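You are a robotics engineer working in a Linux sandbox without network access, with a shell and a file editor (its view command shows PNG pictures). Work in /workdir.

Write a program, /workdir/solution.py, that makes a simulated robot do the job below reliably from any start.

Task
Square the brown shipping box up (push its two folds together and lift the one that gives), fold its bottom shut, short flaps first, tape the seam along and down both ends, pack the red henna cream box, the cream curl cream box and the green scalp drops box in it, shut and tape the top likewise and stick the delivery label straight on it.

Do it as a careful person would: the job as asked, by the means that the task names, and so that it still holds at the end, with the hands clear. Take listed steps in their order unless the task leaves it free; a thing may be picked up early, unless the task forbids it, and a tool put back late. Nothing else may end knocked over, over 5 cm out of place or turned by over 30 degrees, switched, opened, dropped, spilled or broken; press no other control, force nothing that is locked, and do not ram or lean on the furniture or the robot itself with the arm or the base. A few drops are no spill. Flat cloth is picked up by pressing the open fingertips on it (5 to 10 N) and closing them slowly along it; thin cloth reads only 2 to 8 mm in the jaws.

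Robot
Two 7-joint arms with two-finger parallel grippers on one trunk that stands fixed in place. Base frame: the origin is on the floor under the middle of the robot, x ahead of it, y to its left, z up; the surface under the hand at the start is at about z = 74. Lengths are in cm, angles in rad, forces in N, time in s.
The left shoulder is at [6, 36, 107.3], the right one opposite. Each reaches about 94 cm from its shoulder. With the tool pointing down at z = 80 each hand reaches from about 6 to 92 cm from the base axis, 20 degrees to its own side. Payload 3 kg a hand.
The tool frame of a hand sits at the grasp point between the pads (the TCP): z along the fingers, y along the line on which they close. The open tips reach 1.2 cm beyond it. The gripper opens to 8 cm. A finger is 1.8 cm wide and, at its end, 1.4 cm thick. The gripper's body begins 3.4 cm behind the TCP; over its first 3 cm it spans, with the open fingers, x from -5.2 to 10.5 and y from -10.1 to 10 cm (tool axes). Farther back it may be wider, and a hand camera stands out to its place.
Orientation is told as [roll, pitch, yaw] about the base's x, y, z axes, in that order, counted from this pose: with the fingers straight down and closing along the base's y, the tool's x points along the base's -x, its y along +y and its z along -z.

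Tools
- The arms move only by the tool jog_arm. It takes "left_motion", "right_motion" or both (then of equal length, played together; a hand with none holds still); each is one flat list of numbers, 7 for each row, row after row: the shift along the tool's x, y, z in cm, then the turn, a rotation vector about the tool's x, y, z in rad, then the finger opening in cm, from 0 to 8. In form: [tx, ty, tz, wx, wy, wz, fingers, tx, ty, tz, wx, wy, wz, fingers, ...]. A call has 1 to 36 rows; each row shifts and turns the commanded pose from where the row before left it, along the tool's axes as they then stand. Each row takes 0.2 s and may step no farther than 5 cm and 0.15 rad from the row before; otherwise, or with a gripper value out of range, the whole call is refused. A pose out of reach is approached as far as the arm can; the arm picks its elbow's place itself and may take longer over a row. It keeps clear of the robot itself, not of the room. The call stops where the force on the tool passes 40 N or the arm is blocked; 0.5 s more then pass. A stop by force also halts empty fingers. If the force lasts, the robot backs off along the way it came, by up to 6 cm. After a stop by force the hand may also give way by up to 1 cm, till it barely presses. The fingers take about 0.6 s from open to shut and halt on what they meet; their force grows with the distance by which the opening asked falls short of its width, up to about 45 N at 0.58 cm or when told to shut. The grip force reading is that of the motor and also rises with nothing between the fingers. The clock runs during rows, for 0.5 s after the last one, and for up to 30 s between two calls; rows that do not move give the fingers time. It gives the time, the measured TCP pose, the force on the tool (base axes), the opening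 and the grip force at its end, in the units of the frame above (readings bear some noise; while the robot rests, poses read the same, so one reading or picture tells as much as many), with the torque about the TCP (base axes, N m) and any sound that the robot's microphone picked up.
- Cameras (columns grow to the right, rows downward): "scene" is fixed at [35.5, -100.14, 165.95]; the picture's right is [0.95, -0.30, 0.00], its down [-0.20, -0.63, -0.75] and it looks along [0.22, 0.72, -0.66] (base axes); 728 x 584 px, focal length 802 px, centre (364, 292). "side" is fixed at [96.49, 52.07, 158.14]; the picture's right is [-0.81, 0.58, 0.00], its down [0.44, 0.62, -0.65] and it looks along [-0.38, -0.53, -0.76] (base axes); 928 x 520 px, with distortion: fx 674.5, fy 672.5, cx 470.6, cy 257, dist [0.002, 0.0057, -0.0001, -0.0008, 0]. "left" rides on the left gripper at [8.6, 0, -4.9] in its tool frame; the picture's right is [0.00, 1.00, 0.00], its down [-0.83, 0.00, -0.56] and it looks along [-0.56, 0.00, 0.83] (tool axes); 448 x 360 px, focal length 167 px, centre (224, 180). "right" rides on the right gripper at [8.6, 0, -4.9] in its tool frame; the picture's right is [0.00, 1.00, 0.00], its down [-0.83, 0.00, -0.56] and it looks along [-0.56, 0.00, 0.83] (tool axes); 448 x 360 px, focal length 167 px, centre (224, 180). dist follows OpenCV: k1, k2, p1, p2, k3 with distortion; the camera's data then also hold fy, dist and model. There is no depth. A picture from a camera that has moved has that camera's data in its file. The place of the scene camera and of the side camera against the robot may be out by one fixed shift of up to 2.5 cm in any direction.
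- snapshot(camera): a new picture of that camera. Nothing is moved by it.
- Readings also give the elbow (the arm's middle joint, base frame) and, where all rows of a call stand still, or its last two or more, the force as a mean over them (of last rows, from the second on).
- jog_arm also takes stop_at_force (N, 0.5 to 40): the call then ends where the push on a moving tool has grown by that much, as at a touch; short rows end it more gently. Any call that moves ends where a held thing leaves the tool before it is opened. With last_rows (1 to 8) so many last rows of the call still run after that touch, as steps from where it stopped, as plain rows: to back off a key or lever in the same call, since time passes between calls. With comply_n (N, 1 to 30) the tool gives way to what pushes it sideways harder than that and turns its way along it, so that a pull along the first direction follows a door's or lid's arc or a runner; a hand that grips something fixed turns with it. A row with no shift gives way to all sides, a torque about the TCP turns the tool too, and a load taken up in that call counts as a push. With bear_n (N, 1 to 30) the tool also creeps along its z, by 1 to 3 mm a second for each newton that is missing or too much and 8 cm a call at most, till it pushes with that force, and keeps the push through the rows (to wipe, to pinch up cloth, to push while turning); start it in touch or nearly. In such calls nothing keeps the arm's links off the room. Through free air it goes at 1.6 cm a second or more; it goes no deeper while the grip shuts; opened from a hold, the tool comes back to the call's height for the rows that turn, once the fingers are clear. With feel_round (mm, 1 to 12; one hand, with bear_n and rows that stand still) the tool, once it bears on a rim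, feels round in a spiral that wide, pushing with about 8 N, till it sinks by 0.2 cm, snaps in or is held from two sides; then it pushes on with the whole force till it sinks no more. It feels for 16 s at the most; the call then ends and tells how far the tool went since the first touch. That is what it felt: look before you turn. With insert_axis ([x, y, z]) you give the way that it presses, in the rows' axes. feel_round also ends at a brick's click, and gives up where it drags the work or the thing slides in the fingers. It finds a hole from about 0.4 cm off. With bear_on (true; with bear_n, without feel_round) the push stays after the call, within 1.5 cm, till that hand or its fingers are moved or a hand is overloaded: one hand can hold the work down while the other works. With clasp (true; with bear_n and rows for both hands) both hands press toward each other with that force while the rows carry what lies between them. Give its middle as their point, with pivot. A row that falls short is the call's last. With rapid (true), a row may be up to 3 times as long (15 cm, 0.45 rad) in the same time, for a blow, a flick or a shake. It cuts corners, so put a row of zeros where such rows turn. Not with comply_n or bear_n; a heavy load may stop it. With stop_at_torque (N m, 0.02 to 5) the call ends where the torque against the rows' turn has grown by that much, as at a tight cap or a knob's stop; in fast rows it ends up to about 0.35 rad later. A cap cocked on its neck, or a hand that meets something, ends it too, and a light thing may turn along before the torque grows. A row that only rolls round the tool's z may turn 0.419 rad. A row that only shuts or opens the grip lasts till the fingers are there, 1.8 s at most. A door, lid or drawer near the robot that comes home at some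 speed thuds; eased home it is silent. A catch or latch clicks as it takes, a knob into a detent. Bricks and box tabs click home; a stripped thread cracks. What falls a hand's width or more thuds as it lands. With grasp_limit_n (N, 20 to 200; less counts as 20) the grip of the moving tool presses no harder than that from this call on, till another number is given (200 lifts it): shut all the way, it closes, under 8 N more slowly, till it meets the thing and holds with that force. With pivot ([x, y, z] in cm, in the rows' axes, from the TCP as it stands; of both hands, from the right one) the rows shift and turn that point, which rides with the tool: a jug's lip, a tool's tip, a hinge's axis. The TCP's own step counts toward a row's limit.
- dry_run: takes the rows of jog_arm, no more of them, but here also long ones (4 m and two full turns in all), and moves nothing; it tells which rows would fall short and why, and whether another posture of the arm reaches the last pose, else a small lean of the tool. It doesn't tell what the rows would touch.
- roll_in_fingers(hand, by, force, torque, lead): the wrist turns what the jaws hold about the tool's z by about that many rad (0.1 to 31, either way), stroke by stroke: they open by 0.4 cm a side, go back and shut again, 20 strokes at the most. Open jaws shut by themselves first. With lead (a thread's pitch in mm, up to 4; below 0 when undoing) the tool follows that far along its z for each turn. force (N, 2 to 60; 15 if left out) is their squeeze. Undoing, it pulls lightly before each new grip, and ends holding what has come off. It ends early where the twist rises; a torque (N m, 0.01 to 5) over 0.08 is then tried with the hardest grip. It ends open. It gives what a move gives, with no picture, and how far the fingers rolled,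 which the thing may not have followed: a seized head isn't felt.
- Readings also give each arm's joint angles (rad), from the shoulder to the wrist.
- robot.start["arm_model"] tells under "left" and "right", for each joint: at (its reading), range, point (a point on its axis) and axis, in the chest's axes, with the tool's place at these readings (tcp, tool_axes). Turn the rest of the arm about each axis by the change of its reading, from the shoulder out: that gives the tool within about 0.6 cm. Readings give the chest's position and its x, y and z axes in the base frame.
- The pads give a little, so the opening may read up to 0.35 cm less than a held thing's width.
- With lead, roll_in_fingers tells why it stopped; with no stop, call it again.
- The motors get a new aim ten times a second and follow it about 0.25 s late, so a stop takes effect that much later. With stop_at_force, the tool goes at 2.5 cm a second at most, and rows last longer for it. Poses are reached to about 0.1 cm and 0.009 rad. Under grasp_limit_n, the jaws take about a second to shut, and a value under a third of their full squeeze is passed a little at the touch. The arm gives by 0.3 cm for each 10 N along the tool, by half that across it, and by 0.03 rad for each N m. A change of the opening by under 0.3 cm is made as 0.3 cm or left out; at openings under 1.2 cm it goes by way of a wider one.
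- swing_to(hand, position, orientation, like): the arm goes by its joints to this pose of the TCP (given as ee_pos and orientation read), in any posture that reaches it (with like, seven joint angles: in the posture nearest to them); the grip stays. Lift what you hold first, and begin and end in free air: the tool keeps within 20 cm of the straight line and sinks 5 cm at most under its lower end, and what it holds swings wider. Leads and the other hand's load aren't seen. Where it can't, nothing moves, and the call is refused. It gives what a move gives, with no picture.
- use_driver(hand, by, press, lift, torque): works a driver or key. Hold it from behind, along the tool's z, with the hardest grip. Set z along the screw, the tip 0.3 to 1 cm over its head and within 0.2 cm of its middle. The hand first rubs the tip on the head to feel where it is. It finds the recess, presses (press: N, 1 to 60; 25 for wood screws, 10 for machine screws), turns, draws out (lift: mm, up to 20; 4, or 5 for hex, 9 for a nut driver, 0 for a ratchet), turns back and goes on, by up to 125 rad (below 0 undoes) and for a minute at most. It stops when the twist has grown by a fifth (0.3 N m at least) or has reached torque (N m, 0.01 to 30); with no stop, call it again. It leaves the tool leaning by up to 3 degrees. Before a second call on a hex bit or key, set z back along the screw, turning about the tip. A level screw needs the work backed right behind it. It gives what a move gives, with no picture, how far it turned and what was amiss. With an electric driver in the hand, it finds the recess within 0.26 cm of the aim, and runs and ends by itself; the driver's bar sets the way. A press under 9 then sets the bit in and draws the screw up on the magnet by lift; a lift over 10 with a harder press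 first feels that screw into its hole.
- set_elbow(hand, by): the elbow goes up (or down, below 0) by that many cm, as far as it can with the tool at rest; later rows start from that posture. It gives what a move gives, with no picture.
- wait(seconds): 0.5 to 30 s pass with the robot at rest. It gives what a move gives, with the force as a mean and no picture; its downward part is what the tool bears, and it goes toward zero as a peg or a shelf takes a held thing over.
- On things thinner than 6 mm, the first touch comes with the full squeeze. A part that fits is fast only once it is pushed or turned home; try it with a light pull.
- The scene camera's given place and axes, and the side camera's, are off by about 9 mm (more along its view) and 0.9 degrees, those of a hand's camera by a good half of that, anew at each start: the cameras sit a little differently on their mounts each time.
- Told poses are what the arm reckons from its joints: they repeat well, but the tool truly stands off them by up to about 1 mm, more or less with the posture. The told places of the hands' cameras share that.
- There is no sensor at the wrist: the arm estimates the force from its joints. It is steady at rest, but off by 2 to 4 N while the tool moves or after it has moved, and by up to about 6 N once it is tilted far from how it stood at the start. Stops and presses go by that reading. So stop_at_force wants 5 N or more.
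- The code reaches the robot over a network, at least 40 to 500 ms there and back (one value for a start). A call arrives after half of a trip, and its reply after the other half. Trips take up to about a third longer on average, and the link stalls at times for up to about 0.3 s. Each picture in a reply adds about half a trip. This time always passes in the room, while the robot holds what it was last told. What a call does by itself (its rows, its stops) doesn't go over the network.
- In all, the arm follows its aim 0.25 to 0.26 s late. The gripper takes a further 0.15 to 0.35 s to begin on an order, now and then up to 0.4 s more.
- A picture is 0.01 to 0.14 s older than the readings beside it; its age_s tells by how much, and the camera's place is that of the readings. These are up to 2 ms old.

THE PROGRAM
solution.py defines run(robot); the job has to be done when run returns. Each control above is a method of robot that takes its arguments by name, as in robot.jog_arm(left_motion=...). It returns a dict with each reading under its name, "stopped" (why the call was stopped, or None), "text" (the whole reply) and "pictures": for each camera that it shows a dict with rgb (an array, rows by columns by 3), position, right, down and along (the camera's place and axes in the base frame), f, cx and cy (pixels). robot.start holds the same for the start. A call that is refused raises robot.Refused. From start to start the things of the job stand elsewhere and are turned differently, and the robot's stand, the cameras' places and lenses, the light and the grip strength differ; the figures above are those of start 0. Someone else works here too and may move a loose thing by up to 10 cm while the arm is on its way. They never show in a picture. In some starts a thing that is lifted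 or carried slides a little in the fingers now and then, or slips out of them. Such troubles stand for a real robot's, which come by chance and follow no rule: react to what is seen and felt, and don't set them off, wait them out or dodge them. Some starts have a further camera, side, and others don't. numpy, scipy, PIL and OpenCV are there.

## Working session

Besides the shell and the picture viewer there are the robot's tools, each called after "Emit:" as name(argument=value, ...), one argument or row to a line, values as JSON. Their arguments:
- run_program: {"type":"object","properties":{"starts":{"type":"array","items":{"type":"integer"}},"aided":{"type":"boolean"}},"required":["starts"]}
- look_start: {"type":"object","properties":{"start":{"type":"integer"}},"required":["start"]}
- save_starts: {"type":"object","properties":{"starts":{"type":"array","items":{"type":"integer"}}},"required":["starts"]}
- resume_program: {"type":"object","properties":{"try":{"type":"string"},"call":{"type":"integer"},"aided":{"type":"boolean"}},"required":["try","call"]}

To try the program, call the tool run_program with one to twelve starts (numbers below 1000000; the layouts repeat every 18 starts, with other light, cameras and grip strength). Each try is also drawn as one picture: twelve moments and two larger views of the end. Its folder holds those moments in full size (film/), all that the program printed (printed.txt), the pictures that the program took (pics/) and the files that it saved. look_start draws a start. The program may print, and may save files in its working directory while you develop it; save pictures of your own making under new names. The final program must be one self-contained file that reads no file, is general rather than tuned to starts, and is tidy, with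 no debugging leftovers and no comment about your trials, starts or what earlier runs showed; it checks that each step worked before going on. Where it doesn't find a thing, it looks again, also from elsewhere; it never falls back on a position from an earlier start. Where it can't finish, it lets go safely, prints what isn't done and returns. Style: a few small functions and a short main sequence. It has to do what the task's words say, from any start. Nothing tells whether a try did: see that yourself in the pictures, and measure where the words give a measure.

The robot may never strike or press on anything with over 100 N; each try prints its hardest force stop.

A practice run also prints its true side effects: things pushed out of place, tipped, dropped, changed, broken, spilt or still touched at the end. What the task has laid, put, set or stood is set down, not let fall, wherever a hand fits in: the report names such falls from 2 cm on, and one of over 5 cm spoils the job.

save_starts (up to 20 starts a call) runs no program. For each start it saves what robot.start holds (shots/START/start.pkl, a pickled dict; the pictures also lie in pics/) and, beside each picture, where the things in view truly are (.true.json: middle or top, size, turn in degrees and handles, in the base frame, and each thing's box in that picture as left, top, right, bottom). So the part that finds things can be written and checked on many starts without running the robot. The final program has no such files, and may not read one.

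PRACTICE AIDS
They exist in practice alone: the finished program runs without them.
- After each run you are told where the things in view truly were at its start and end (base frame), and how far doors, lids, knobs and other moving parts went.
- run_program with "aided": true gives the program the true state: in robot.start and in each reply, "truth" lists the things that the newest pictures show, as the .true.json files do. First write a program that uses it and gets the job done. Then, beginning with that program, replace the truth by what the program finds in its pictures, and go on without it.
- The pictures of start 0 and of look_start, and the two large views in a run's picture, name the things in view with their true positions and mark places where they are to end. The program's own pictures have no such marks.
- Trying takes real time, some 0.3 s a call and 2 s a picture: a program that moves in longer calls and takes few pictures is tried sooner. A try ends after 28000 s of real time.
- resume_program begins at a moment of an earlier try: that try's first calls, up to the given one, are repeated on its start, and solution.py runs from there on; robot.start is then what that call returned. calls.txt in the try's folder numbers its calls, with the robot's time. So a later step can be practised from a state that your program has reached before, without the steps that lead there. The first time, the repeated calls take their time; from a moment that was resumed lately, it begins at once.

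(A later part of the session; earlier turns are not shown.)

Emit:
run_program(
  starts=[65,73,74,75,78,80,82,84,13],
  aided=true,
)

```text
start 65: the program ran to its end; ended at 1283 s after 575 calls; force stops 0; side effects: none; picture: runs/086_start65/film.png
truly, at the start (base frame, cm): brown shipping box middle [53.9, -17.8, 74.2], turned -80.0 degrees; red henna cream box middle [54.9, 1.4, 75.8], turned -98.0 degrees; brown shipping box inside top [49.5, -18.6, 82.8], turned -80.0 degrees; cream curl cream box middle [54.3, 10.4, 75.9], turned -87.0 degrees; green scalp drops box middle [60.0, 20.0, 75.8], turned -96.0 degrees; delivery label middle [74.9, 15.3, 81.5], turned -121.0 degrees; brown shipping box front bottom flap middle [44.6, -19.4, 74.2], turned to 0.0 degrees (shut 90.0, open 0.0); brown shipping box left bottom flap middle [44.4, -15.9, 74.9], turned to 0.0 degrees (shut 90.0, open 0.0); brown shipping box left wall middle [53.3, -14.3, 74.9], turned to 2.0 degrees (shut 90.0, open 0.0); brown shipping box back wall middle [56.8, -34.5, 75.2], turned to 178.0 degrees (shut 90.0, open 0.0); brown shipping box back bottom flap middle [47.6, -36.2, 75.2], turned to 0.0 degrees (shut 90.0, open 0.0); brown shipping box right bottom flap middle [48.6, -39.6, 74.5], turned to -0.0 degrees (shut 90.0, open 0.0); brown shipping box right wall middle [57.5, -38.0, 74.5], turned to 2.0 degrees (shut 90.0, open 0.0); brown shipping box front top flap middle [63.1, -16.2, 74.2], turned to 0.0 degrees (shut 90.0, open 0.0); brown shipping box left top flap middle [62.1, -12.8, 74.9], turned to 0.0 degrees (shut 90.0, open 0.0); label feeder middle [77.2, 14.0, 77.7], turned -121.0 degrees
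truly, at the end (base frame, cm): brown shipping box middle [58.8, -23.0, 79.2], turned -150.0 degrees; red henna cream box middle [54.4, -15.7, 80.1], turned -147.0 degrees; brown shipping box inside top [54.4, -15.6, 74.8], turned -150.0 degrees; cream curl cream box middle [56.1, -14.5, 76.5], turned -149.0 degrees; green scalp drops box middle [51.3, -17.5, 76.5], turned -148.0 degrees; delivery label middle [56.5, -19.4, 84.5], turned -60.0 degrees; brown shipping box right top flap middle [47.3, -19.6, 83.9], turned to 90.0 degrees (shut 90.0, open 0.0); brown shipping box front top flap middle [56.6, -19.3, 84.3], turned to 90.2 degrees (shut 90.0, open 0.0); brown shipping box right wall middle [43.6, -21.9, 79.2], turned to 87.7 degrees (shut 90.0, open 0.0); red tape gun middle [72.9, -55.1, 76.9], turned 1.0 degrees; brown shipping box back top flap middle [51.7, -12.1, 84.3], turned to 90.2 degrees (shut 90.0, open 0.0); label feeder middle [77.2, 14.0, 77.7], turned -121.0 degrees; brown shipping box right bottom flap middle [47.3, -19.6, 74.5], turned to 89.7 degrees (shut 90.0, open 0.0); brown shipping box back wall middle [49.5, -8.4, 79.2], turned to 92.3 degrees (shut 90.0, open 0.0)
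truly, parts that move: brown shipping box front bottom flap turns from 90 (shut) to 0 (open) degrees: 0 at the start, -4.3 to 90.4 on the way, 90 at the end; brown shipping box left bottom flap turns from 90 (shut) to 0 (open) degrees: 0 at the start, 0 to 147.3 on the way, 89.7 at the end; brown shipping box left wall turns from 90 (shut) to 0 (open) degrees: 2 at the start, 2 to 101.9 on the way, 87.7 at the end; brown shipping box back wall turns from 90 (shut) to 0 (open) degrees: 178 at the start, 78.1 to 178 on the way, 92.3 at the end; brown shipping box back bottom flap turns from 90 (shut) to 0 (open) degrees: 0 at the start, -8.6 to 90.4 on the way, 90 at the end; brown shipping box right bottom flap turns from 90 (shut) to 0 (open) degrees: -0 at the start, -0 to 146.2 on the way, 89.7 at the end; brown shipping box right wall turns from 90 (shut) to 0 (open) degrees: 2 at the start, 2 to 101.9 on the way, 87.7 at the end; brown shipping box front top flap turns from 90 (shut) to 0 (open) degrees: 0 at the start, -0.1 to 90.3 on the way, 90.2 at the end
step 8 call 242 trouble: the cream slipped out of the hand
step 11 call 378 trouble: the gun slipped out of the hand
done 575 1282.3

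start 73: the program ran to its end; ended at 233 s after 123 calls; force stops 1, the hardest at 47 N; side effects: none; picture: runs/086_start73/film.png
truly, at the start (base frame, cm): brown shipping box middle [69.0, -17.9, 74.2], turned -93.0 degrees; red henna cream box middle [62.5, 2.3, 75.8], turned 80.0 degrees; brown shipping box inside top [64.6, -17.7, 82.8], turned -93.0 degrees; cream curl cream box middle [41.1, -1.3, 75.9], turned 84.0 degrees; green scalp drops box middle [51.5, 15.9, 75.8], turned -81.0 degrees; delivery label middle [81.5, 8.8, 81.5], turned -119.0 degrees; brown shipping box back bottom flap middle [58.7, -34.3, 75.2], turned to 0.0 degrees (shut 90.0, open 0.0); brown shipping box front bottom flap middle [59.7, -17.4, 74.2], turned to 0.0 degrees (shut 90.0, open 0.0); brown shipping box left bottom flap middle [60.3, -13.9, 74.9], turned to 0.0 degrees (shut 90.0, open 0.0); brown shipping box right bottom flap middle [58.9, -37.9, 74.5], turned to -0.0 degrees (shut 90.0, open 0.0); brown shipping box back wall middle [68.1, -34.9, 75.2], turned to 178.0 degrees (shut 90.0, open 0.0); brown shipping box left wall middle [69.2, -14.4, 74.9], turned to 2.0 degrees (shut 90.0, open 0.0); brown shipping box right wall middle [67.9, -38.4, 74.5], turned to 2.0 degrees (shut 90.0, open 0.0); label feeder middle [83.8, 7.6, 77.7], turned -119.0 degrees; brown shipping box back top flap middle [77.4, -35.4, 75.2], turned to 0.0 degrees (shut 90.0, open 0.0); brown shipping box front top flap middle [78.4, -18.5, 74.2], turned to 0.0 degrees (shut 90.0, open 0.0)
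truly, at the end (base frame, cm): brown shipping box middle [42.6, -2.1, 74.2], turned -121.0 degrees; red henna cream box middle [50.6, 25.0, 75.8], turned 90.0 degrees; brown shipping box inside top [38.7, 0.2, 82.8], turned -121.0 degrees; cream curl cream box middle [64.0, 18.9, 75.9], turned 0.0 degrees; green scalp drops box middle [51.5, 15.9, 75.8], turned -81.0 degrees; delivery label middle [81.5, 8.8, 81.5], turned -119.0 degrees; brown shipping box left bottom flap middle [37.5, 7.0, 79.5], turned to -1.1 degrees (shut 90.0, open 0.0); brown shipping box left wall middle [45.2, 2.4, 79.5], turned to 35.4 degrees (shut 90.0, open 0.0); brown shipping box back top flap middle [43.6, -18.8, 84.4], turned to 0.3 degrees (shut 90.0, open 0.0); brown shipping box right top flap middle [40.6, -23.0, 79.1], turned to -0.1 degrees (shut 90.0, open 0.0); brown shipping box left top flap middle [53.0, -2.2, 79.5], turned to -0.3 degrees (shut 90.0, open 0.0); brown shipping box front bottom flap middle [34.5, 2.7, 74.3], turned to 1.0 degrees (shut 90.0, open 0.0); brown shipping box back wall middle [35.5, -14.0, 84.4], turned to 144.6 degrees (shut 90.0, open 0.0); brown shipping box right wall middle [32.9, -18.4, 79.1], turned to 35.4 degrees (shut 90.0, open 0.0)
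truly, parts that move: brown shipping box back bottom flap turns from 90 (shut) to 0 (open) degrees: 0 at the start, 0 to 0.4 on the way, 0.4 at the end; brown shipping box front bottom flap turns from 90 (shut) to 0 (open) degrees: 0 at the start, 0 to 1 on the way, 1 at the end; brown shipping box left bottom flap turns from 90 (shut) to 0 (open) degrees: 0 at the start, -1.1 to 0 on the way, -1.1 at the end; brown shipping box right bottom flap turns from 90 (shut) to 0 (open) degrees: -0 at the start, -0 to 0.4 on the way, 0.4 at the end; brown shipping box back wall turns from 90 (shut) to 0 (open) degrees: 178 at the start, 83 to 178 on the way, 144.6 at the end; brown shipping box left wall turns from 90 (shut) to 0 (open) degrees: 2 at the start, 2 to 97 on the way, 35.4 at the end; brown shipping box right wall turns from 90 (shut) to 0 (open) degrees: 2 at the start, 2 to 97 on the way, 35.4 at the end; brown shipping box back top flap turns from 90 (shut) to 0 (open) degrees: 0 at the start, 0 to 0.3 on the way, 0.3 at the end
step 2 call 74 trouble: stopped in row 3 (right hand): the force on the tool passed its limit at 47 N (the readings are from after the stop); the commanded pose is now the measured one
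step 2 call 85 trouble: a pose is out of reach
step 2 call 96 trouble: a pose is out of reach
step 2 call 107 trouble: a pose is out of reach
step 2 call 118 trouble: a pose is out of reach
FAILED 2 squaring up call 123

start 74: the program ran to its end; ended at 538 s after 299 calls; force stops 1, the hardest at 136 N; side effects: none; picture: runs/086_start74/film.png
truly, at the start (base frame, cm): brown shipping box middle [70.6, -16.3, 74.2], turned -79.0 degrees; red henna cream box middle [55.9, 2.2, 75.8], turned -84.0 degrees; brown shipping box inside top [66.2, -17.2, 82.8], turned -79.0 degrees; cream curl cream box middle [44.5, 21.7, 75.9], turned -123.0 degrees; green scalp drops box middle [70.7, 22.1, 75.8], turned 92.0 degrees; delivery label middle [80.2, 10.6, 81.5], turned -77.0 degrees; brown shipping box front bottom flap middle [61.4, -18.1, 74.2], turned to 0.0 degrees (shut 90.0, open 0.0); brown shipping box left bottom flap middle [61.1, -14.6, 74.9], turned to 0.0 degrees (shut 90.0, open 0.0); brown shipping box back bottom flap middle [64.5, -34.8, 75.2], turned to 0.0 degrees (shut 90.0, open 0.0); brown shipping box left wall middle [69.9, -12.9, 74.9], turned to 2.0 degrees (shut 90.0, open 0.0); brown shipping box right bottom flap middle [65.6, -38.1, 74.5], turned to -0.0 degrees (shut 90.0, open 0.0); brown shipping box back wall middle [73.8, -33.0, 75.2], turned to 178.0 degrees (shut 90.0, open 0.0); brown shipping box right wall middle [74.4, -36.5, 74.5], turned to 2.0 degrees (shut 90.0, open 0.0); brown shipping box left top flap middle [78.7, -11.2, 74.9], turned to 0.0 degrees (shut 90.0, open 0.0); brown shipping box front top flap middle [79.8, -14.6, 74.2], turned to 0.0 degrees (shut 90.0, open 0.0); red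 tape gun middle [53.6, -48.6, 76.9], turned -14.0 degrees
truly, at the end (base frame, cm): brown shipping box middle [59.2, -23.0, 87.6], turned 33.0 degrees; red henna cream box middle [54.8, 32.8, 75.8], turned -137.0 degrees; brown shipping box inside top [54.5, -15.7, 92.1], turned 33.0 degrees; cream curl cream box middle [42.8, 16.8, 75.9], turned -31.0 degrees; green scalp drops box middle [70.7, 22.1, 75.8], turned 92.0 degrees; delivery label middle [80.2, 10.6, 81.5], turned -77.0 degrees; brown shipping box front bottom flap middle [57.4, -20.1, 95.4], turned to 51.7 degrees (shut 90.0, open 0.0); brown shipping box left bottom flap middle [48.3, -19.9, 92.3], turned to 90.4 degrees (shut 90.0, open 0.0); brown shipping box left wall middle [44.5, -22.0, 87.6], turned to 87.7 degrees (shut 90.0, open 0.0); brown shipping box back bottom flap middle [52.2, -10.9, 95.4], turned to 51.9 degrees (shut 90.0, open 0.0); brown shipping box back wall middle [50.4, -8.0, 87.6], turned to 92.3 degrees (shut 90.0, open 0.0); brown shipping box left top flap middle [44.5, -22.0, 78.7], turned to -0.0 degrees (shut 90.0, open 0.0); brown shipping box front top flap middle [59.2, -22.9, 78.3], turned to 0.8 degrees (shut 90.0, open 0.0); brown shipping box right bottom flap middle [61.4, -11.1, 92.2], turned to 91.9 degrees (shut 90.0, open 0.0); brown shipping box right wall middle [65.1, -8.9, 87.6], turned to 87.7 degrees (shut 90.0, open 0.0); brown shipping box back top flap middle [50.5, -8.1, 78.3], turned to 1.0 degrees (shut 90.0, open 0.0)
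truly, parts that move: brown shipping box front bottom flap turns from 90 (shut) to 0 (open) degrees: 0 at the start, -4 to 89.4 on the way, 51.7 at the end; brown shipping box left bottom flap turns from 90 (shut) to 0 (open) degrees: 0 at the start, 0 to 148.4 on the way, 90.4 at the end; brown shipping box back bottom flap turns from 90 (shut) to 0 (open) degrees: 0 at the start, -9.8 to 90.2 on the way, 51.9 at the end; brown shipping box left wall turns from 90 (shut) to 0 (open) degrees: 2 at the start, 2 to 102.1 on the way, 87.7 at the end; brown shipping box right bottom flap turns from 90 (shut) to 0 (open) degrees: -0 at the start, -0 to 145.7 on the way, 91.9 at the end; brown shipping box back wall turns from 90 (shut) to 0 (open) degrees: 178 at the start, 77.9 to 178 on the way, 92.3 at the end; brown shipping box right wall turns from 90 (shut) to 0 (open) degrees: 2 at the start, 2 to 102.1 on the way, 87.7 at the end; brown shipping box left top flap turns from 90 (shut) to 0 (open) degrees: 0 at the start, 0 to 0 on the way, -0 at the end
step 2 call 58 trouble: stopped in row 17 (left hand): the force on the tool passed its limit at 136 N (the readings are from after the stop); the commanded pose is now the measured one
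step 5 call 142 trouble: the gun slipped out of the hand
step 5 call 207 trouble: the gun slipped out of the hand
step 5 call 236 trouble: a pose is out of reach
step 5 call 265 trouble: a pose is out of reach
step 5 call 294 trouble: a pose is out of reach
FAILED 5 taping the bottom call 299

start 75: the program ran to its end; ended at 868 s after 428 calls; force stops 0; side effects: none; picture: runs/086_start75/film.png
truly, at the start (base frame, cm): red henna cream box middle [58.5, 1.7, 75.8], turned -82.0 degrees; brown shipping box inside top [61.9, -10.4, 82.8], turned -169.0 degrees; cream curl cream box middle [47.7, 14.0, 75.9], turned 38.0 degrees; green scalp drops box middle [67.9, 13.1, 75.8], turned 25.0 degrees; delivery label middle [77.9, 1.1, 81.5], turned -84.0 degrees; brown shipping box front top flap middle [64.5, -23.9, 74.2], turned to 0.0 degrees (shut 90.0, open 0.0); brown shipping box left top flap middle [67.9, -22.9, 74.9], turned to 0.0 degrees (shut 90.0, open 0.0); brown shipping box left wall middle [66.2, -14.1, 74.9], turned to 2.0 degrees (shut 90.0, open 0.0); brown shipping box back top flap middle [47.9, -27.2, 75.2], turned to 0.0 degrees (shut 90.0, open 0.0); brown shipping box back wall middle [46.1, -18.0, 75.2], turned to 178.0 degrees (shut 90.0, open 0.0); brown shipping box left bottom flap middle [64.5, -5.2, 74.9], turned to 0.0 degrees (shut 90.0, open 0.0); brown shipping box front bottom flap middle [60.9, -5.5, 74.2], turned to 0.0 degrees (shut 90.0, open 0.0); brown shipping box right top flap middle [44.3, -27.5, 74.5], turned to -0.0 degrees (shut 90.0, open 0.0); brown shipping box right wall middle [42.6, -18.7, 74.5], turned to 2.0 degrees (shut 90.0, open 0.0); brown shipping box back bottom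 flap middle [44.3, -8.8, 75.2], turned to 0.0 degrees (shut 90.0, open 0.0); label feeder middle [80.5, 1.3, 77.7], turned -84.0 degrees
truly, at the end (base frame, cm): brown shipping box middle [54.7, -28.1, 79.2], turned -171.0 degrees; red henna cream box middle [53.1, -19.4, 80.1], turned -170.0 degrees; brown shipping box inside top [53.4, -19.5, 74.8], turned -171.0 degrees; cream curl cream box middle [55.4, -19.0, 76.5], turned 10.0 degrees; green scalp drops box middle [49.9, -19.8, 76.5], turned 7.0 degrees; delivery label middle [53.6, -23.3, 84.5], turned -81.0 degrees; brown shipping box front top flap middle [54.0, -23.8, 84.3], turned to 90.2 degrees (shut 90.0, open 0.0); brown shipping box right top flap middle [45.4, -20.6, 83.9], turned to 89.9 degrees (shut 90.0, open 0.0); brown shipping box right wall middle [41.1, -21.4, 79.2], turned to 88.6 degrees (shut 90.0, open 0.0); brown shipping box left top flap middle [61.0, -18.4, 83.9], turned to 89.9 degrees (shut 90.0, open 0.0); brown shipping box back top flap middle [52.3, -15.2, 84.3], turned to 90.2 degrees (shut 90.0, open 0.0); brown shipping box front bottom flap middle [54.0, -23.8, 74.2], turned to 90.0 degrees (shut 90.0, open 0.0)
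truly, parts that move: brown shipping box front top flap turns from 90 (shut) to 0 (open) degrees: 0 at the start, 0 to 90.3 on the way, 90.2 at the end; brown shipping box left top flap turns from 90 (shut) to 0 (open) degrees: 0 at the start, -1.4 to 145.7 on the way, 89.9 at the end; brown shipping box left wall turns from 90 (shut) to 0 (open) degrees: 2 at the start, 2 to 100.5 on the way, 88.6 at the end; brown shipping box back top flap turns from 90 (shut) to 0 (open) degrees: 0 at the start, 0 to 90.3 on the way, 90.2 at the end; brown shipping box back wall turns from 90 (shut) to 0 (open) degrees: 178 at the start, 79.5 to 178 on the way, 91.4 at the end; brown shipping box left bottom flap turns from 90 (shut) to 0 (open) degrees: 0 at the start, 0 to 144.6 on the way, 89.7 at the end; brown shipping box front bottom flap turns from 90 (shut) to 0 (open) degrees: 0 at the start, -4.6 to 90.2 on the way, 90 at the end; brown shipping box right top flap turns from 90 (shut) to 0 (open) degrees: -0 at the start, -0 to 148.9 on the way, 89.9 at the end
done 428 867.6

start 78: the program ran to its end; ended at 425 s after 203 calls; force stops 5, the hardest at 148 N; side effects: none; picture: runs/086_start78/film.png
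truly, at the start (base frame, cm): red henna cream box middle [67.5, -5.2, 75.8], turned -112.0 degrees; brown shipping box inside top [73.9, -28.3, 82.8], turned 165.0 degrees; cream curl cream box middle [52.9, 6.6, 75.9], turned 174.0 degrees; green scalp drops box middle [58.5, 23.1, 75.8], turned 142.0 degrees; delivery label middle [80.2, 2.7, 81.5], turned -93.0 degrees; brown shipping box back wall middle [56.4, -28.3, 75.2], turned to 178.0 degrees (shut 90.0, open 0.0); brown shipping box right bottom flap middle [55.2, -18.7, 74.5], turned to -0.0 degrees (shut 90.0, open 0.0); brown shipping box back bottom flap middle [58.7, -19.2, 75.2], turned to 0.0 degrees (shut 90.0, open 0.0); brown shipping box right top flap middle [50.7, -36.1, 74.5], turned to -0.0 degrees (shut 90.0, open 0.0); brown shipping box back top flap middle [54.0, -37.4, 75.2], turned to 0.0 degrees (shut 90.0, open 0.0); label feeder middle [82.8, 2.6, 77.7], turned -93.0 degrees; brown shipping box front bottom flap middle [75.2, -23.5, 74.2], turned to 0.0 degrees (shut 90.0, open 0.0)
truly, at the end (base frame, cm): brown shipping box middle [60.5, 2.6, 74.2], turned -85.0 degrees; red henna cream box middle [38.6, 17.6, 75.8], turned 180.0 degrees; brown shipping box inside top [56.0, 2.2, 82.8], turned -85.0 degrees; cream curl cream box middle [47.4, 20.5, 75.9], turned -175.0 degrees; green scalp drops box middle [59.7, 28.6, 75.8], turned 129.0 degrees; delivery label middle [80.2, 2.7, 81.5], turned -93.0 degrees; brown shipping box left bottom flap middle [50.9, 8.0, 80.6], turned to 1.4 degrees (shut 90.0, open 0.0); brown shipping box left wall middle [59.9, 8.9, 80.7], turned to 47.0 degrees (shut 90.0, open 0.0); brown shipping box left top flap middle [68.8, 9.8, 80.7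], turned to -0.0 degrees (shut 90.0, open 0.0); brown shipping box back bottom flap middle [52.2, -9.8, 87.1], turned to -1.1 degrees (shut 90.0, open 0.0); brown shipping box front bottom flap middle [51.1, 1.7, 74.2], turned to 0.1 degrees (shut 90.0, open 0.0); red tape gun middle [71.4, -58.5, 76.9], turned 32.0 degrees; brown shipping box back wall middle [61.5, -8.9, 87.0], turned to 133.0 degrees (shut 90.0, open 0.0); brown shipping box right bottom flap middle [53.2, -16.1, 80.5], turned to 0.5 degrees (shut 90.0, open 0.0)
truly, parts that move: brown shipping box back wall turns from 90 (shut) to 0 (open) degrees: 178 at the start, 76.5 to 178 on the way, 133 at the end; brown shipping box right bottom flap turns from 90 (shut) to 0 (open) degrees: -0 at the start, -0 to 0.5 on the way, 0.5 at the end; brown shipping box back bottom flap turns from 90 (shut) to 0 (open) degrees: 0 at the start, -1.1 to 0 on the way, -1.1 at the end; brown shipping box right top flap turns from 90 (shut) to 0 (open) degrees: -0 at the start, -0 to -0 on the way, 0 at the end; brown shipping box back top flap turns from 90 (shut) to 0 (open) degrees: 0 at the start, 0 to 0.1 on the way, 0.1 at the end; brown shipping box front bottom flap turns from 90 (shut) to 0 (open) degrees: 0 at the start, 0 to 0.2 on the way, 0.1 at the end; brown shipping box front top flap turns from 90 (shut) to 0 (open) degrees: 0 at the start, 0 to 0.1 on the way, 0.1 at the end; brown shipping box left top flap turns from 90 (shut) to 0 (open) degrees: 0 at the start, 0 to 0 on the way, -0 at the end
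step 1 call 71 trouble: the red slipped out of the hand
step 2 call 134 trouble: stopped in row 17 (left hand): the force on the tool passed its limit at 100 N (the readings are from after the stop); the commanded pose is now the measured one
step 2 call 150 trouble: stopped in row 17 (left hand): the force on the tool passed its limit at 118 N (the readings are from after the stop); the commanded pose is now the measured one
step 2 call 166 trouble: stopped in row 17 (left hand): the force on the tool passed its limit at 148 N (the readings are from after the stop); the commanded pose is now the measured one
step 2 call 182 trouble: stopped in row 17 (left hand): the force on the tool passed its limit at 121 N (the readings are from after the stop); the commanded pose is now the measured one
step 2 call 198 trouble: stopped in row 17 (left hand): the force on the tool passed its limit at 124 N (the readings are from after the stop); the commanded pose is now the measured one
FAILED 2 squaring up call 203

start 80: the program ran to its end; ended at 779 s after 430 calls; force stops 1, the hardest at 64 N; side effects: none; picture: runs/086_start80/film.png
truly, at the start (base frame, cm): red henna cream box middle [77.5, 14.9, 75.8], turned -92.0 degrees; brown shipping box inside top [60.0, -21.5, 82.8], turned -142.0 degrees; cream curl cream box middle [63.4, -0.2, 75.9], turned -105.0 degrees; green scalp drops box middle [59.2, 12.4, 75.8], turned 29.0 degrees; delivery label middle [89.0, -1.4, 81.5], turned -66.0 degrees; brown shipping box back bottom flap middle [43.6, -28.2, 75.2], turned to 0.0 degrees (shut 90.0, open 0.0); brown shipping box right bottom flap middle [41.1, -30.7, 74.5], turned to -0.0 degrees (shut 90.0, open 0.0); brown shipping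 box back wall middle [49.5, -35.6, 75.2], turned to 178.0 degrees (shut 90.0, open 0.0); brown shipping box right wall middle [46.7, -37.8, 74.5], turned to 2.0 degrees (shut 90.0, open 0.0); brown shipping box back top flap middle [55.3, -42.9, 75.2], turned to 0.0 degrees (shut 90.0, open 0.0); brown shipping box right top flap middle [52.3, -44.8, 74.5], turned to -0.0 degrees (shut 90.0, open 0.0); brown shipping box front bottom flap middle [57.0, -17.7, 74.2], turned to 0.0 degrees (shut 90.0, open 0.0); brown shipping box left bottom flap middle [60.0, -15.8, 74.9], turned to 0.0 degrees (shut 90.0, open 0.0); brown shipping box left wall middle [65.5, -22.9, 74.9], turned to 2.0 degrees (shut 90.0, open 0.0); brown shipping box front top flap middle [68.6, -32.4, 74.2], turned to 0.0 degrees (shut 90.0, open 0.0); label feeder middle [91.3, -0.4, 77.7], turned -66.0 degrees
truly, at the end (base frame, cm): brown shipping box middle [50.3, -24.6, 79.2], turned 158.0 degrees; red henna cream box middle [53.7, -16.4, 80.1], turned 159.0 degrees; brown shipping box inside top [53.6, -16.6, 74.8], turned 158.0 degrees; cream curl cream box middle [55.8, -17.0, 76.5], turned 157.0 degrees; delivery label middle [51.7, -20.3, 84.5], turned -112.0 degrees; brown shipping box front top flap middle [52.0, -20.6, 84.3], turned to 90.2 degrees (shut 90.0, open 0.0); brown shipping box left top flap middle [60.8, -19.5, 83.9], turned to 89.9 degrees (shut 90.0, open 0.0); brown shipping box right top flap middle [46.2, -13.5, 83.9], turned to 89.9 degrees (shut 90.0, open 0.0); brown shipping box left wall middle [64.8, -21.1, 79.2], turned to 89.1 degrees (shut 90.0, open 0.0); brown shipping box back top flap middle [55.0, -12.4, 84.3], turned to 90.2 degrees (shut 90.0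, open 0.0); red tape gun middle [73.1, -61.7, 76.9], turned 11.0 degrees; brown shipping box front bottom flap middle [52.0, -20.6, 74.2], turned to 90.0 degrees (shut 90.0, open 0.0); brown shipping box back wall middle [56.6, -8.4, 79.2], turned to 90.9 degrees (shut 90.0, open 0.0)
truly, parts that move: brown shipping box back bottom flap turns from 90 (shut) to 0 (open) degrees: 0 at the start, -9.1 to 90.3 on the way, 90 at the end; brown shipping box right bottom flap turns from 90 (shut) to 0 (open) degrees: -0 at the start, -0 to 145.7 on the way, 89.7 at the end; brown shipping box back wall turns from 90 (shut) to 0 (open) degrees: 178 at the start, 77.9 to 178 on the way, 90.9 at the end; brown shipping box right wall turns from 90 (shut) to 0 (open) degrees: 2 at the start, 2 to 102.1 on the way, 89.1 at the end; brown shipping box back top flap turns from 90 (shut) to 0 (open) degrees: 0 at the start, -1.5 to 90.3 on the way, 90.2 at the end; brown shipping box right top flap turns from 90 (shut) to 0 (open) degrees: -0 at the start, -0 to 146.3 on the way, 89.9 at the end; brown shipping box front bottom flap turns from 90 (shut) to 0 (open) degrees: 0 at the start, -4 to 90.3 on the way, 90 at the end; brown shipping box left bottom flap turns from 90 (shut) to 0 (open) degrees: 0 at the start, 0 to 146.4 on the way, 89.7 at the end
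step 2 call 86 trouble: stopped in row 5 (right hand): the force on the tool passed its limit at 64 N (the readings are from after the stop); the commanded pose is now the measured one
done 430 779.2

start 82: the program ran to its end; ended at 904 s after 441 calls; force stops 1, the hardest at 116 N; side effects: none; picture: runs/086_start82/film.png
truly, at the start (base frame, cm): brown shipping box middle [57.6, -13.3, 74.2], turned -75.0 degrees; red henna cream box middle [57.1, 4.2, 75.8], turned -89.0 degrees; brown shipping box inside top [53.3, -14.4, 82.8], turned -75.0 degrees; cream curl cream box middle [52.4, 17.6, 75.9], turned 50.0 degrees; green scalp drops box middle [67.0, 35.8, 75.8], turned 93.0 degrees; delivery label middle [76.6, 8.7, 81.5], turned -55.0 degrees; brown shipping box left wall middle [56.7, -9.9, 74.9], turned to 2.0 degrees (shut 90.0, open 0.0); brown shipping box front top flap middle [66.7, -10.9, 74.2], turned to 0.0 degrees (shut 90.0, open 0.0); brown shipping box left top flap middle [65.4, -7.6, 74.9], turned to 0.0 degrees (shut 90.0, open 0.0); brown shipping box front bottom flap middle [48.5, -15.7, 74.2], turned to 0.0 degrees (shut 90.0, open 0.0); brown shipping box left bottom flap middle [48.0, -12.2, 74.9], turned to 0.0 degrees (shut 90.0, open 0.0); brown shipping box back wall middle [62.0, -29.7, 75.2], turned to 178.0 degrees (shut 90.0, open 0.0); brown shipping box back top flap middle [71.0, -27.3, 75.2], turned to 0.0 degrees (shut 90.0, open 0.0); brown shipping box back bottom flap middle [52.9, -32.1, 75.2], turned to 0.0 degrees (shut 90.0, open 0.0); brown shipping box right wall middle [62.9, -33.1, 74.5], turned to 2.0 degrees (shut 90.0, open 0.0); brown shipping box right top flap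 middle [71.6, -30.8, 74.5], turned to -0.0 degrees (shut 90.0, open 0.0)
truly, at the end (base frame, cm): brown shipping box middle [53.0, -26.8, 79.2], turned 174.0 degrees; red henna cream box middle [53.8, -17.7, 80.1], turned 175.0 degrees; brown shipping box inside top [53.9, -18.2, 74.8], turned 174.0 degrees; cream curl cream box middle [56.2, -18.2, 76.5], turned -6.0 degrees; delivery label middle [53.5, -22.1, 84.5], turned -96.0 degrees; brown shipping box front top flap middle [53.5, -22.5, 84.3], turned to 90.2 degrees (shut 90.0, open 0.0); red tape gun middle [68.7, -49.1, 76.9], turned 4.0 degrees; brown shipping box right top flap middle [45.9, -17.2, 83.9], turned to 89.9 degrees (shut 90.0, open 0.0); brown shipping box left top flap middle [61.6, -19.1, 83.9], turned to 89.9 degrees (shut 90.0, open 0.0); brown shipping box back top flap middle [54.0, -13.8, 84.3], turned to 90.2 degrees (shut 90.0, open 0.0); brown shipping box front bottom flap middle [53.5, -22.5, 74.2], turned to 90.0 degrees (shut 90.0, open 0.0); brown shipping box right wall middle [41.6, -16.9, 79.2], turned to 88.5 degrees (shut 90.0, open 0.0); brown shipping box left wall middle [65.9, -19.4, 79.2], turned to 88.5 degrees (shut 90.0, open 0.0)
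truly, parts that move: brown shipping box left wall turns from 90 (shut) to 0 (open) degrees: 2 at the start, 2 to 103.8 on the way, 88.5 at the end; brown shipping box front top flap turns from 90 (shut) to 0 (open) degrees: 0 at the start, -0.1 to 90.3 on the way, 90.2 at the end; brown shipping box left top flap turns from 90 (shut) to 0 (open) degrees: 0 at the start, -1.4 to 146.7 on the way, 89.9 at the end; brown shipping box front bottom flap turns from 90 (shut) to 0 (open) degrees: 0 at the start, -3.4 to 90.3 on the way, 90 at the end; brown shipping box left bottom flap turns from 90 (shut) to 0 (open) degrees: 0 at the start, 0 to 145.6 on the way, 89.7 at the end; brown shipping box back wall turns from 90 (shut) to 0 (open) degrees: 178 at the start, 76.2 to 178 on the way, 91.5 at the end; brown shipping box back top flap turns from 90 (shut) to 0 (open) degrees: 0 at the start, -1.1 to 90.3 on the way, 90.2 at the end; brown shipping box back bottom flap turns from 90 (shut) to 0 (open) degrees: 0 at the start, -11.3 to 90.3 on the way, 90 at the end
step 2 call 75 trouble: stopped in row 17 (left hand): the force on the tool passed its limit at 116 N (the readings are from after the stop); the commanded pose is now the measured one
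done 441 904.3

start 84: the program ran to its end; ended at 1014 s after 522 calls; force stops 0; side effects: none; picture: runs/086_start84/film.png
truly, at the start (base frame, cm): brown shipping box middle [54.1, -9.4, 74.2], turned -71.0 degrees; red henna cream box middle [65.4, 13.2, 75.8], turned -95.0 degrees; brown shipping box inside top [49.9, -10.9, 82.8], turned -71.0 degrees; cream curl cream box middle [37.2, 13.4, 75.9], turned -18.0 degrees; green scalp drops box middle [67.4, 26.5, 75.8], turned 94.0 degrees; delivery label middle [79.1, 12.4, 81.5], turned -90.0 degrees; brown shipping box back wall middle [59.7, -25.5, 75.2], turned to 178.0 degrees (shut 90.0, open 0.0); brown shipping box back bottom flap middle [50.9, -28.6, 75.2], turned to 0.0 degrees (shut 90.0, open 0.0); brown shipping box left wall middle [52.9, -6.1, 74.9], turned to 2.0 degrees (shut 90.0, open 0.0); brown shipping box front bottom flap middle [45.2, -12.5, 74.2], turned to 0.0 degrees (shut 90.0, open 0.0); brown shipping box left bottom flap middle [44.4, -9.1, 74.9], turned to 0.0 degrees (shut 90.0, open 0.0); brown shipping box back top flap middle [68.6, -22.4, 75.2], turned to 0.0 degrees (shut 90.0, open 0.0); brown shipping box front top flap middle [63.0, -6.3, 74.2], turned to 0.0 degrees (shut 90.0, open 0.0); brown shipping box left top flap middle [61.4, -3.1, 74.9], turned to 0.0 degrees (shut 90.0, open 0.0); label feeder middle [81.7, 12.4, 77.7], turned -90.0 degrees
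truly, at the end (base frame, cm): brown shipping box middle [60.1, -23.2, 79.2], turned -150.0 degrees; red henna cream box middle [56.0, -15.4, 80.0], turned -149.0 degrees; brown shipping box inside top [55.8, -15.6, 74.8], turned -150.0 degrees; cream curl cream box middle [57.2, -14.3, 76.5], turned 29.0 degrees; green scalp drops box middle [52.6, -17.4, 76.5], turned -149.0 degrees; delivery label middle [57.7, -19.0, 84.5], turned -60.0 degrees; brown shipping box right top flap middle [48.8, -19.6, 83.9], turned to 90.0 degrees (shut 90.0, open 0.0); brown shipping box front top flap middle [57.9, -19.4, 84.3], turned to 90.2 degrees (shut 90.0, open 0.0); brown shipping box right wall middle [45.1, -21.8, 79.2], turned to 88.7 degrees (shut 90.0, open 0.0); brown shipping box back top flap middle [53.3, -12.0, 84.3], turned to 90.2 degrees (shut 90.0, open 0.0); brown shipping box back wall middle [51.1, -8.3, 79.2], turned to 91.3 degrees (shut 90.0, open 0.0); red tape gun middle [77.4, -51.7, 76.9], turned 0.0 degrees
truly, parts that move: brown shipping box back wall turns from 90 (shut) to 0 (open) degrees: 178 at the start, 81 to 178 on the way, 91.3 at the end; brown shipping box back bottom flap turns from 90 (shut) to 0 (open) degrees: 0 at the start, -4.3 to 90.5 on the way, 90 at the end; brown shipping box left wall turns from 90 (shut) to 0 (open) degrees: 2 at the start, 2 to 99 on the way, 88.7 at the end; brown shipping box front bottom flap turns from 90 (shut) to 0 (open) degrees: 0 at the start, -4.7 to 90.5 on the way, 90 at the end; brown shipping box left bottom flap turns from 90 (shut) to 0 (open) degrees: 0 at the start, 0 to 145.4 on the way, 89.7 at the end; brown shipping box back top flap turns from 90 (shut) to 0 (open) degrees: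 0 at the start, -2 to 90.3 on the way, 90.2 at the end; brown shipping box front top flap turns from 90 (shut) to 0 (open) degrees: 0 at the start, -0.3 to 90.3 on the way, 90.2 at the end; brown shipping box left top flap turns from 90 (shut) to 0 (open) degrees: 0 at the start, 0 to 146.9 on the way, 90 at the end
step 8 call 207 trouble: the cream slipped out of the hand
step 9 call 281 trouble: the red slipped out of the hand
step 11 call 392 trouble: the gun slipped out of the hand
step 13 call 476 trouble: the gun slipped out of the hand
done 522 1014.3

start 13: the program ran to its end; ended at 938 s after 527 calls; force stops 0; side effects: none; picture: runs/086_start13/film.png
truly, at the start (base frame, cm): brown shipping box middle [59.2, -21.8, 74.2], turned -1.0 degrees; red henna cream box middle [48.0, 1.5, 75.8], turned 91.0 degrees; brown shipping box inside top [59.1, -26.3, 82.8], turned -1.0 degrees; cream curl cream box middle [72.3, 10.1, 75.9], turned -93.0 degrees; green scalp drops box middle [49.9, 19.4, 75.8], turned -23.0 degrees; delivery label middle [68.7, -0.5, 81.5], turned -88.0 degrees; brown shipping box left wall middle [55.7, -21.8, 74.9], turned to 2.0 degrees (shut 90.0, open 0.0); brown shipping box left bottom flap middle [55.6, -30.8, 74.9], turned to 0.0 degrees (shut 90.0, open 0.0); brown shipping box front bottom flap middle [59.1, -31.2, 74.2], turned to 0.0 degrees (shut 90.0, open 0.0); brown shipping box left top flap middle [55.8, -12.8, 74.9], turned to 0.0 degrees (shut 90.0, open 0.0); brown shipping box front top flap middle [59.3, -12.5, 74.2], turned to 0.0 degrees (shut 90.0, open 0.0); brown shipping box back wall middle [76.2, -22.0, 75.2], turned to 178.0 degrees (shut 90.0, open 0.0); brown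 shipping box back bottom flap middle [76.1, -31.4, 75.2], turned to 0.0 degrees (shut 90.0, open 0.0); brown shipping box back top flap middle [76.3, -12.7, 75.2], turned to 0.0 degrees (shut 90.0, open 0.0); label feeder middle [71.3, -0.4, 77.7], turned -88.0 degrees; brown shipping box right bottom flap middle [79.6, -31.1, 74.5], turned to -0.0 degrees (shut 90.0, open 0.0)
truly, at the end (base frame, cm): brown shipping box middle [52.3, -32.1, 79.2], turned 180.0 degrees; red henna cream box middle [52.1, -23.5, 80.1], turned 1.0 degrees; brown shipping box inside top [52.3, -23.5, 74.8], turned 180.0 degrees; green scalp drops box middle [48.9, -23.6, 76.5], turned -1.0 degrees; delivery label middle [52.6, -27.7, 84.5], turned -90.0 degrees; brown shipping box front top flap middle [52.3, -27.8, 84.3], turned to 90.2 degrees (shut 90.0, open 0.0); brown shipping box right top flap middle [44.3, -23.3, 83.9], turned to 89.9 degrees (shut 90.0, open 0.0); brown shipping box left top flap middle [60.1, -23.6, 83.9], turned to 89.9 degrees (shut 90.0, open 0.0); brown shipping box back top flap middle [52.1, -19.1, 84.3], turned to 90.1 degrees (shut 90.0, open 0.0); brown shipping box right wall middle [40.0, -23.4, 79.2], turned to 89.1 degrees (shut 90.0, open 0.0); brown shipping box front bottom flap middle [52.3, -27.8, 74.2], turned to 90.0 degrees (shut 90.0, open 0.0); brown shipping box left wall middle [64.4, -23.5, 79.2], turned to 89.1 degrees (shut 90.0, open 0.0); brown shipping box right bottom flap middle [44.3, -23.3, 74.5], turned to 89.7 degrees (shut 90.0, open 0.0); brown shipping box left bottom flap middle [60.1, -23.6, 74.5], turned to 89.7 degrees (shut 90.0, open 0.0); red tape gun middle [72.1, -62.3, 76.9], turned 3.0 degrees; brown shipping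 box back wall middle [52.1, -14.8, 79.2], turned to 90.9 degrees (shut 90.0, open 0.0)
truly, parts that move: brown shipping box left wall turns from 90 (shut) to 0 (open) degrees: 2 at the start, 2 to 101.1 on the way, 89.1 at the end; brown shipping box left bottom flap turns from 90 (shut) to 0 (open) degrees: 0 at the start, 0 to 144.8 on the way, 89.7 at the end; brown shipping box front bottom flap turns from 90 (shut) to 0 (open) degrees: 0 at the start, -4.3 to 90.3 on the way, 90 at the end; brown shipping box left top flap turns from 90 (shut) to 0 (open) degrees: 0 at the start, -0.5 to 146.4 on the way, 89.9 at the end; brown shipping box front top flap turns from 90 (shut) to 0 (open) degrees: 0 at the start, -0.3 to 90.3 on the way, 90.2 at the end; brown shipping box back wall turns from 90 (shut) to 0 (open) degrees: 178 at the start, 78.9 to 178 on the way, 90.9 at the end; brown shipping box back bottom flap turns from 90 (shut) to 0 (open) degrees: 0 at the start, -7.4 to 90.4 on the way, 90 at the end; brown shipping box back top flap turns from 90 (shut) to 0 (open) degrees: 0 at the start, -0.1 to 90.2 on the way, 90.1 at the end
step 5 call 131 trouble: a pose is out of reach
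step 5 call 189 trouble: a pose is out of reach
step 7 call 256 trouble: the green carton was not gripped
step 12 call 482 trouble: a pose is out of reach
step 12 call 499 trouble: a pose is out of reach
done 527 937.8
```

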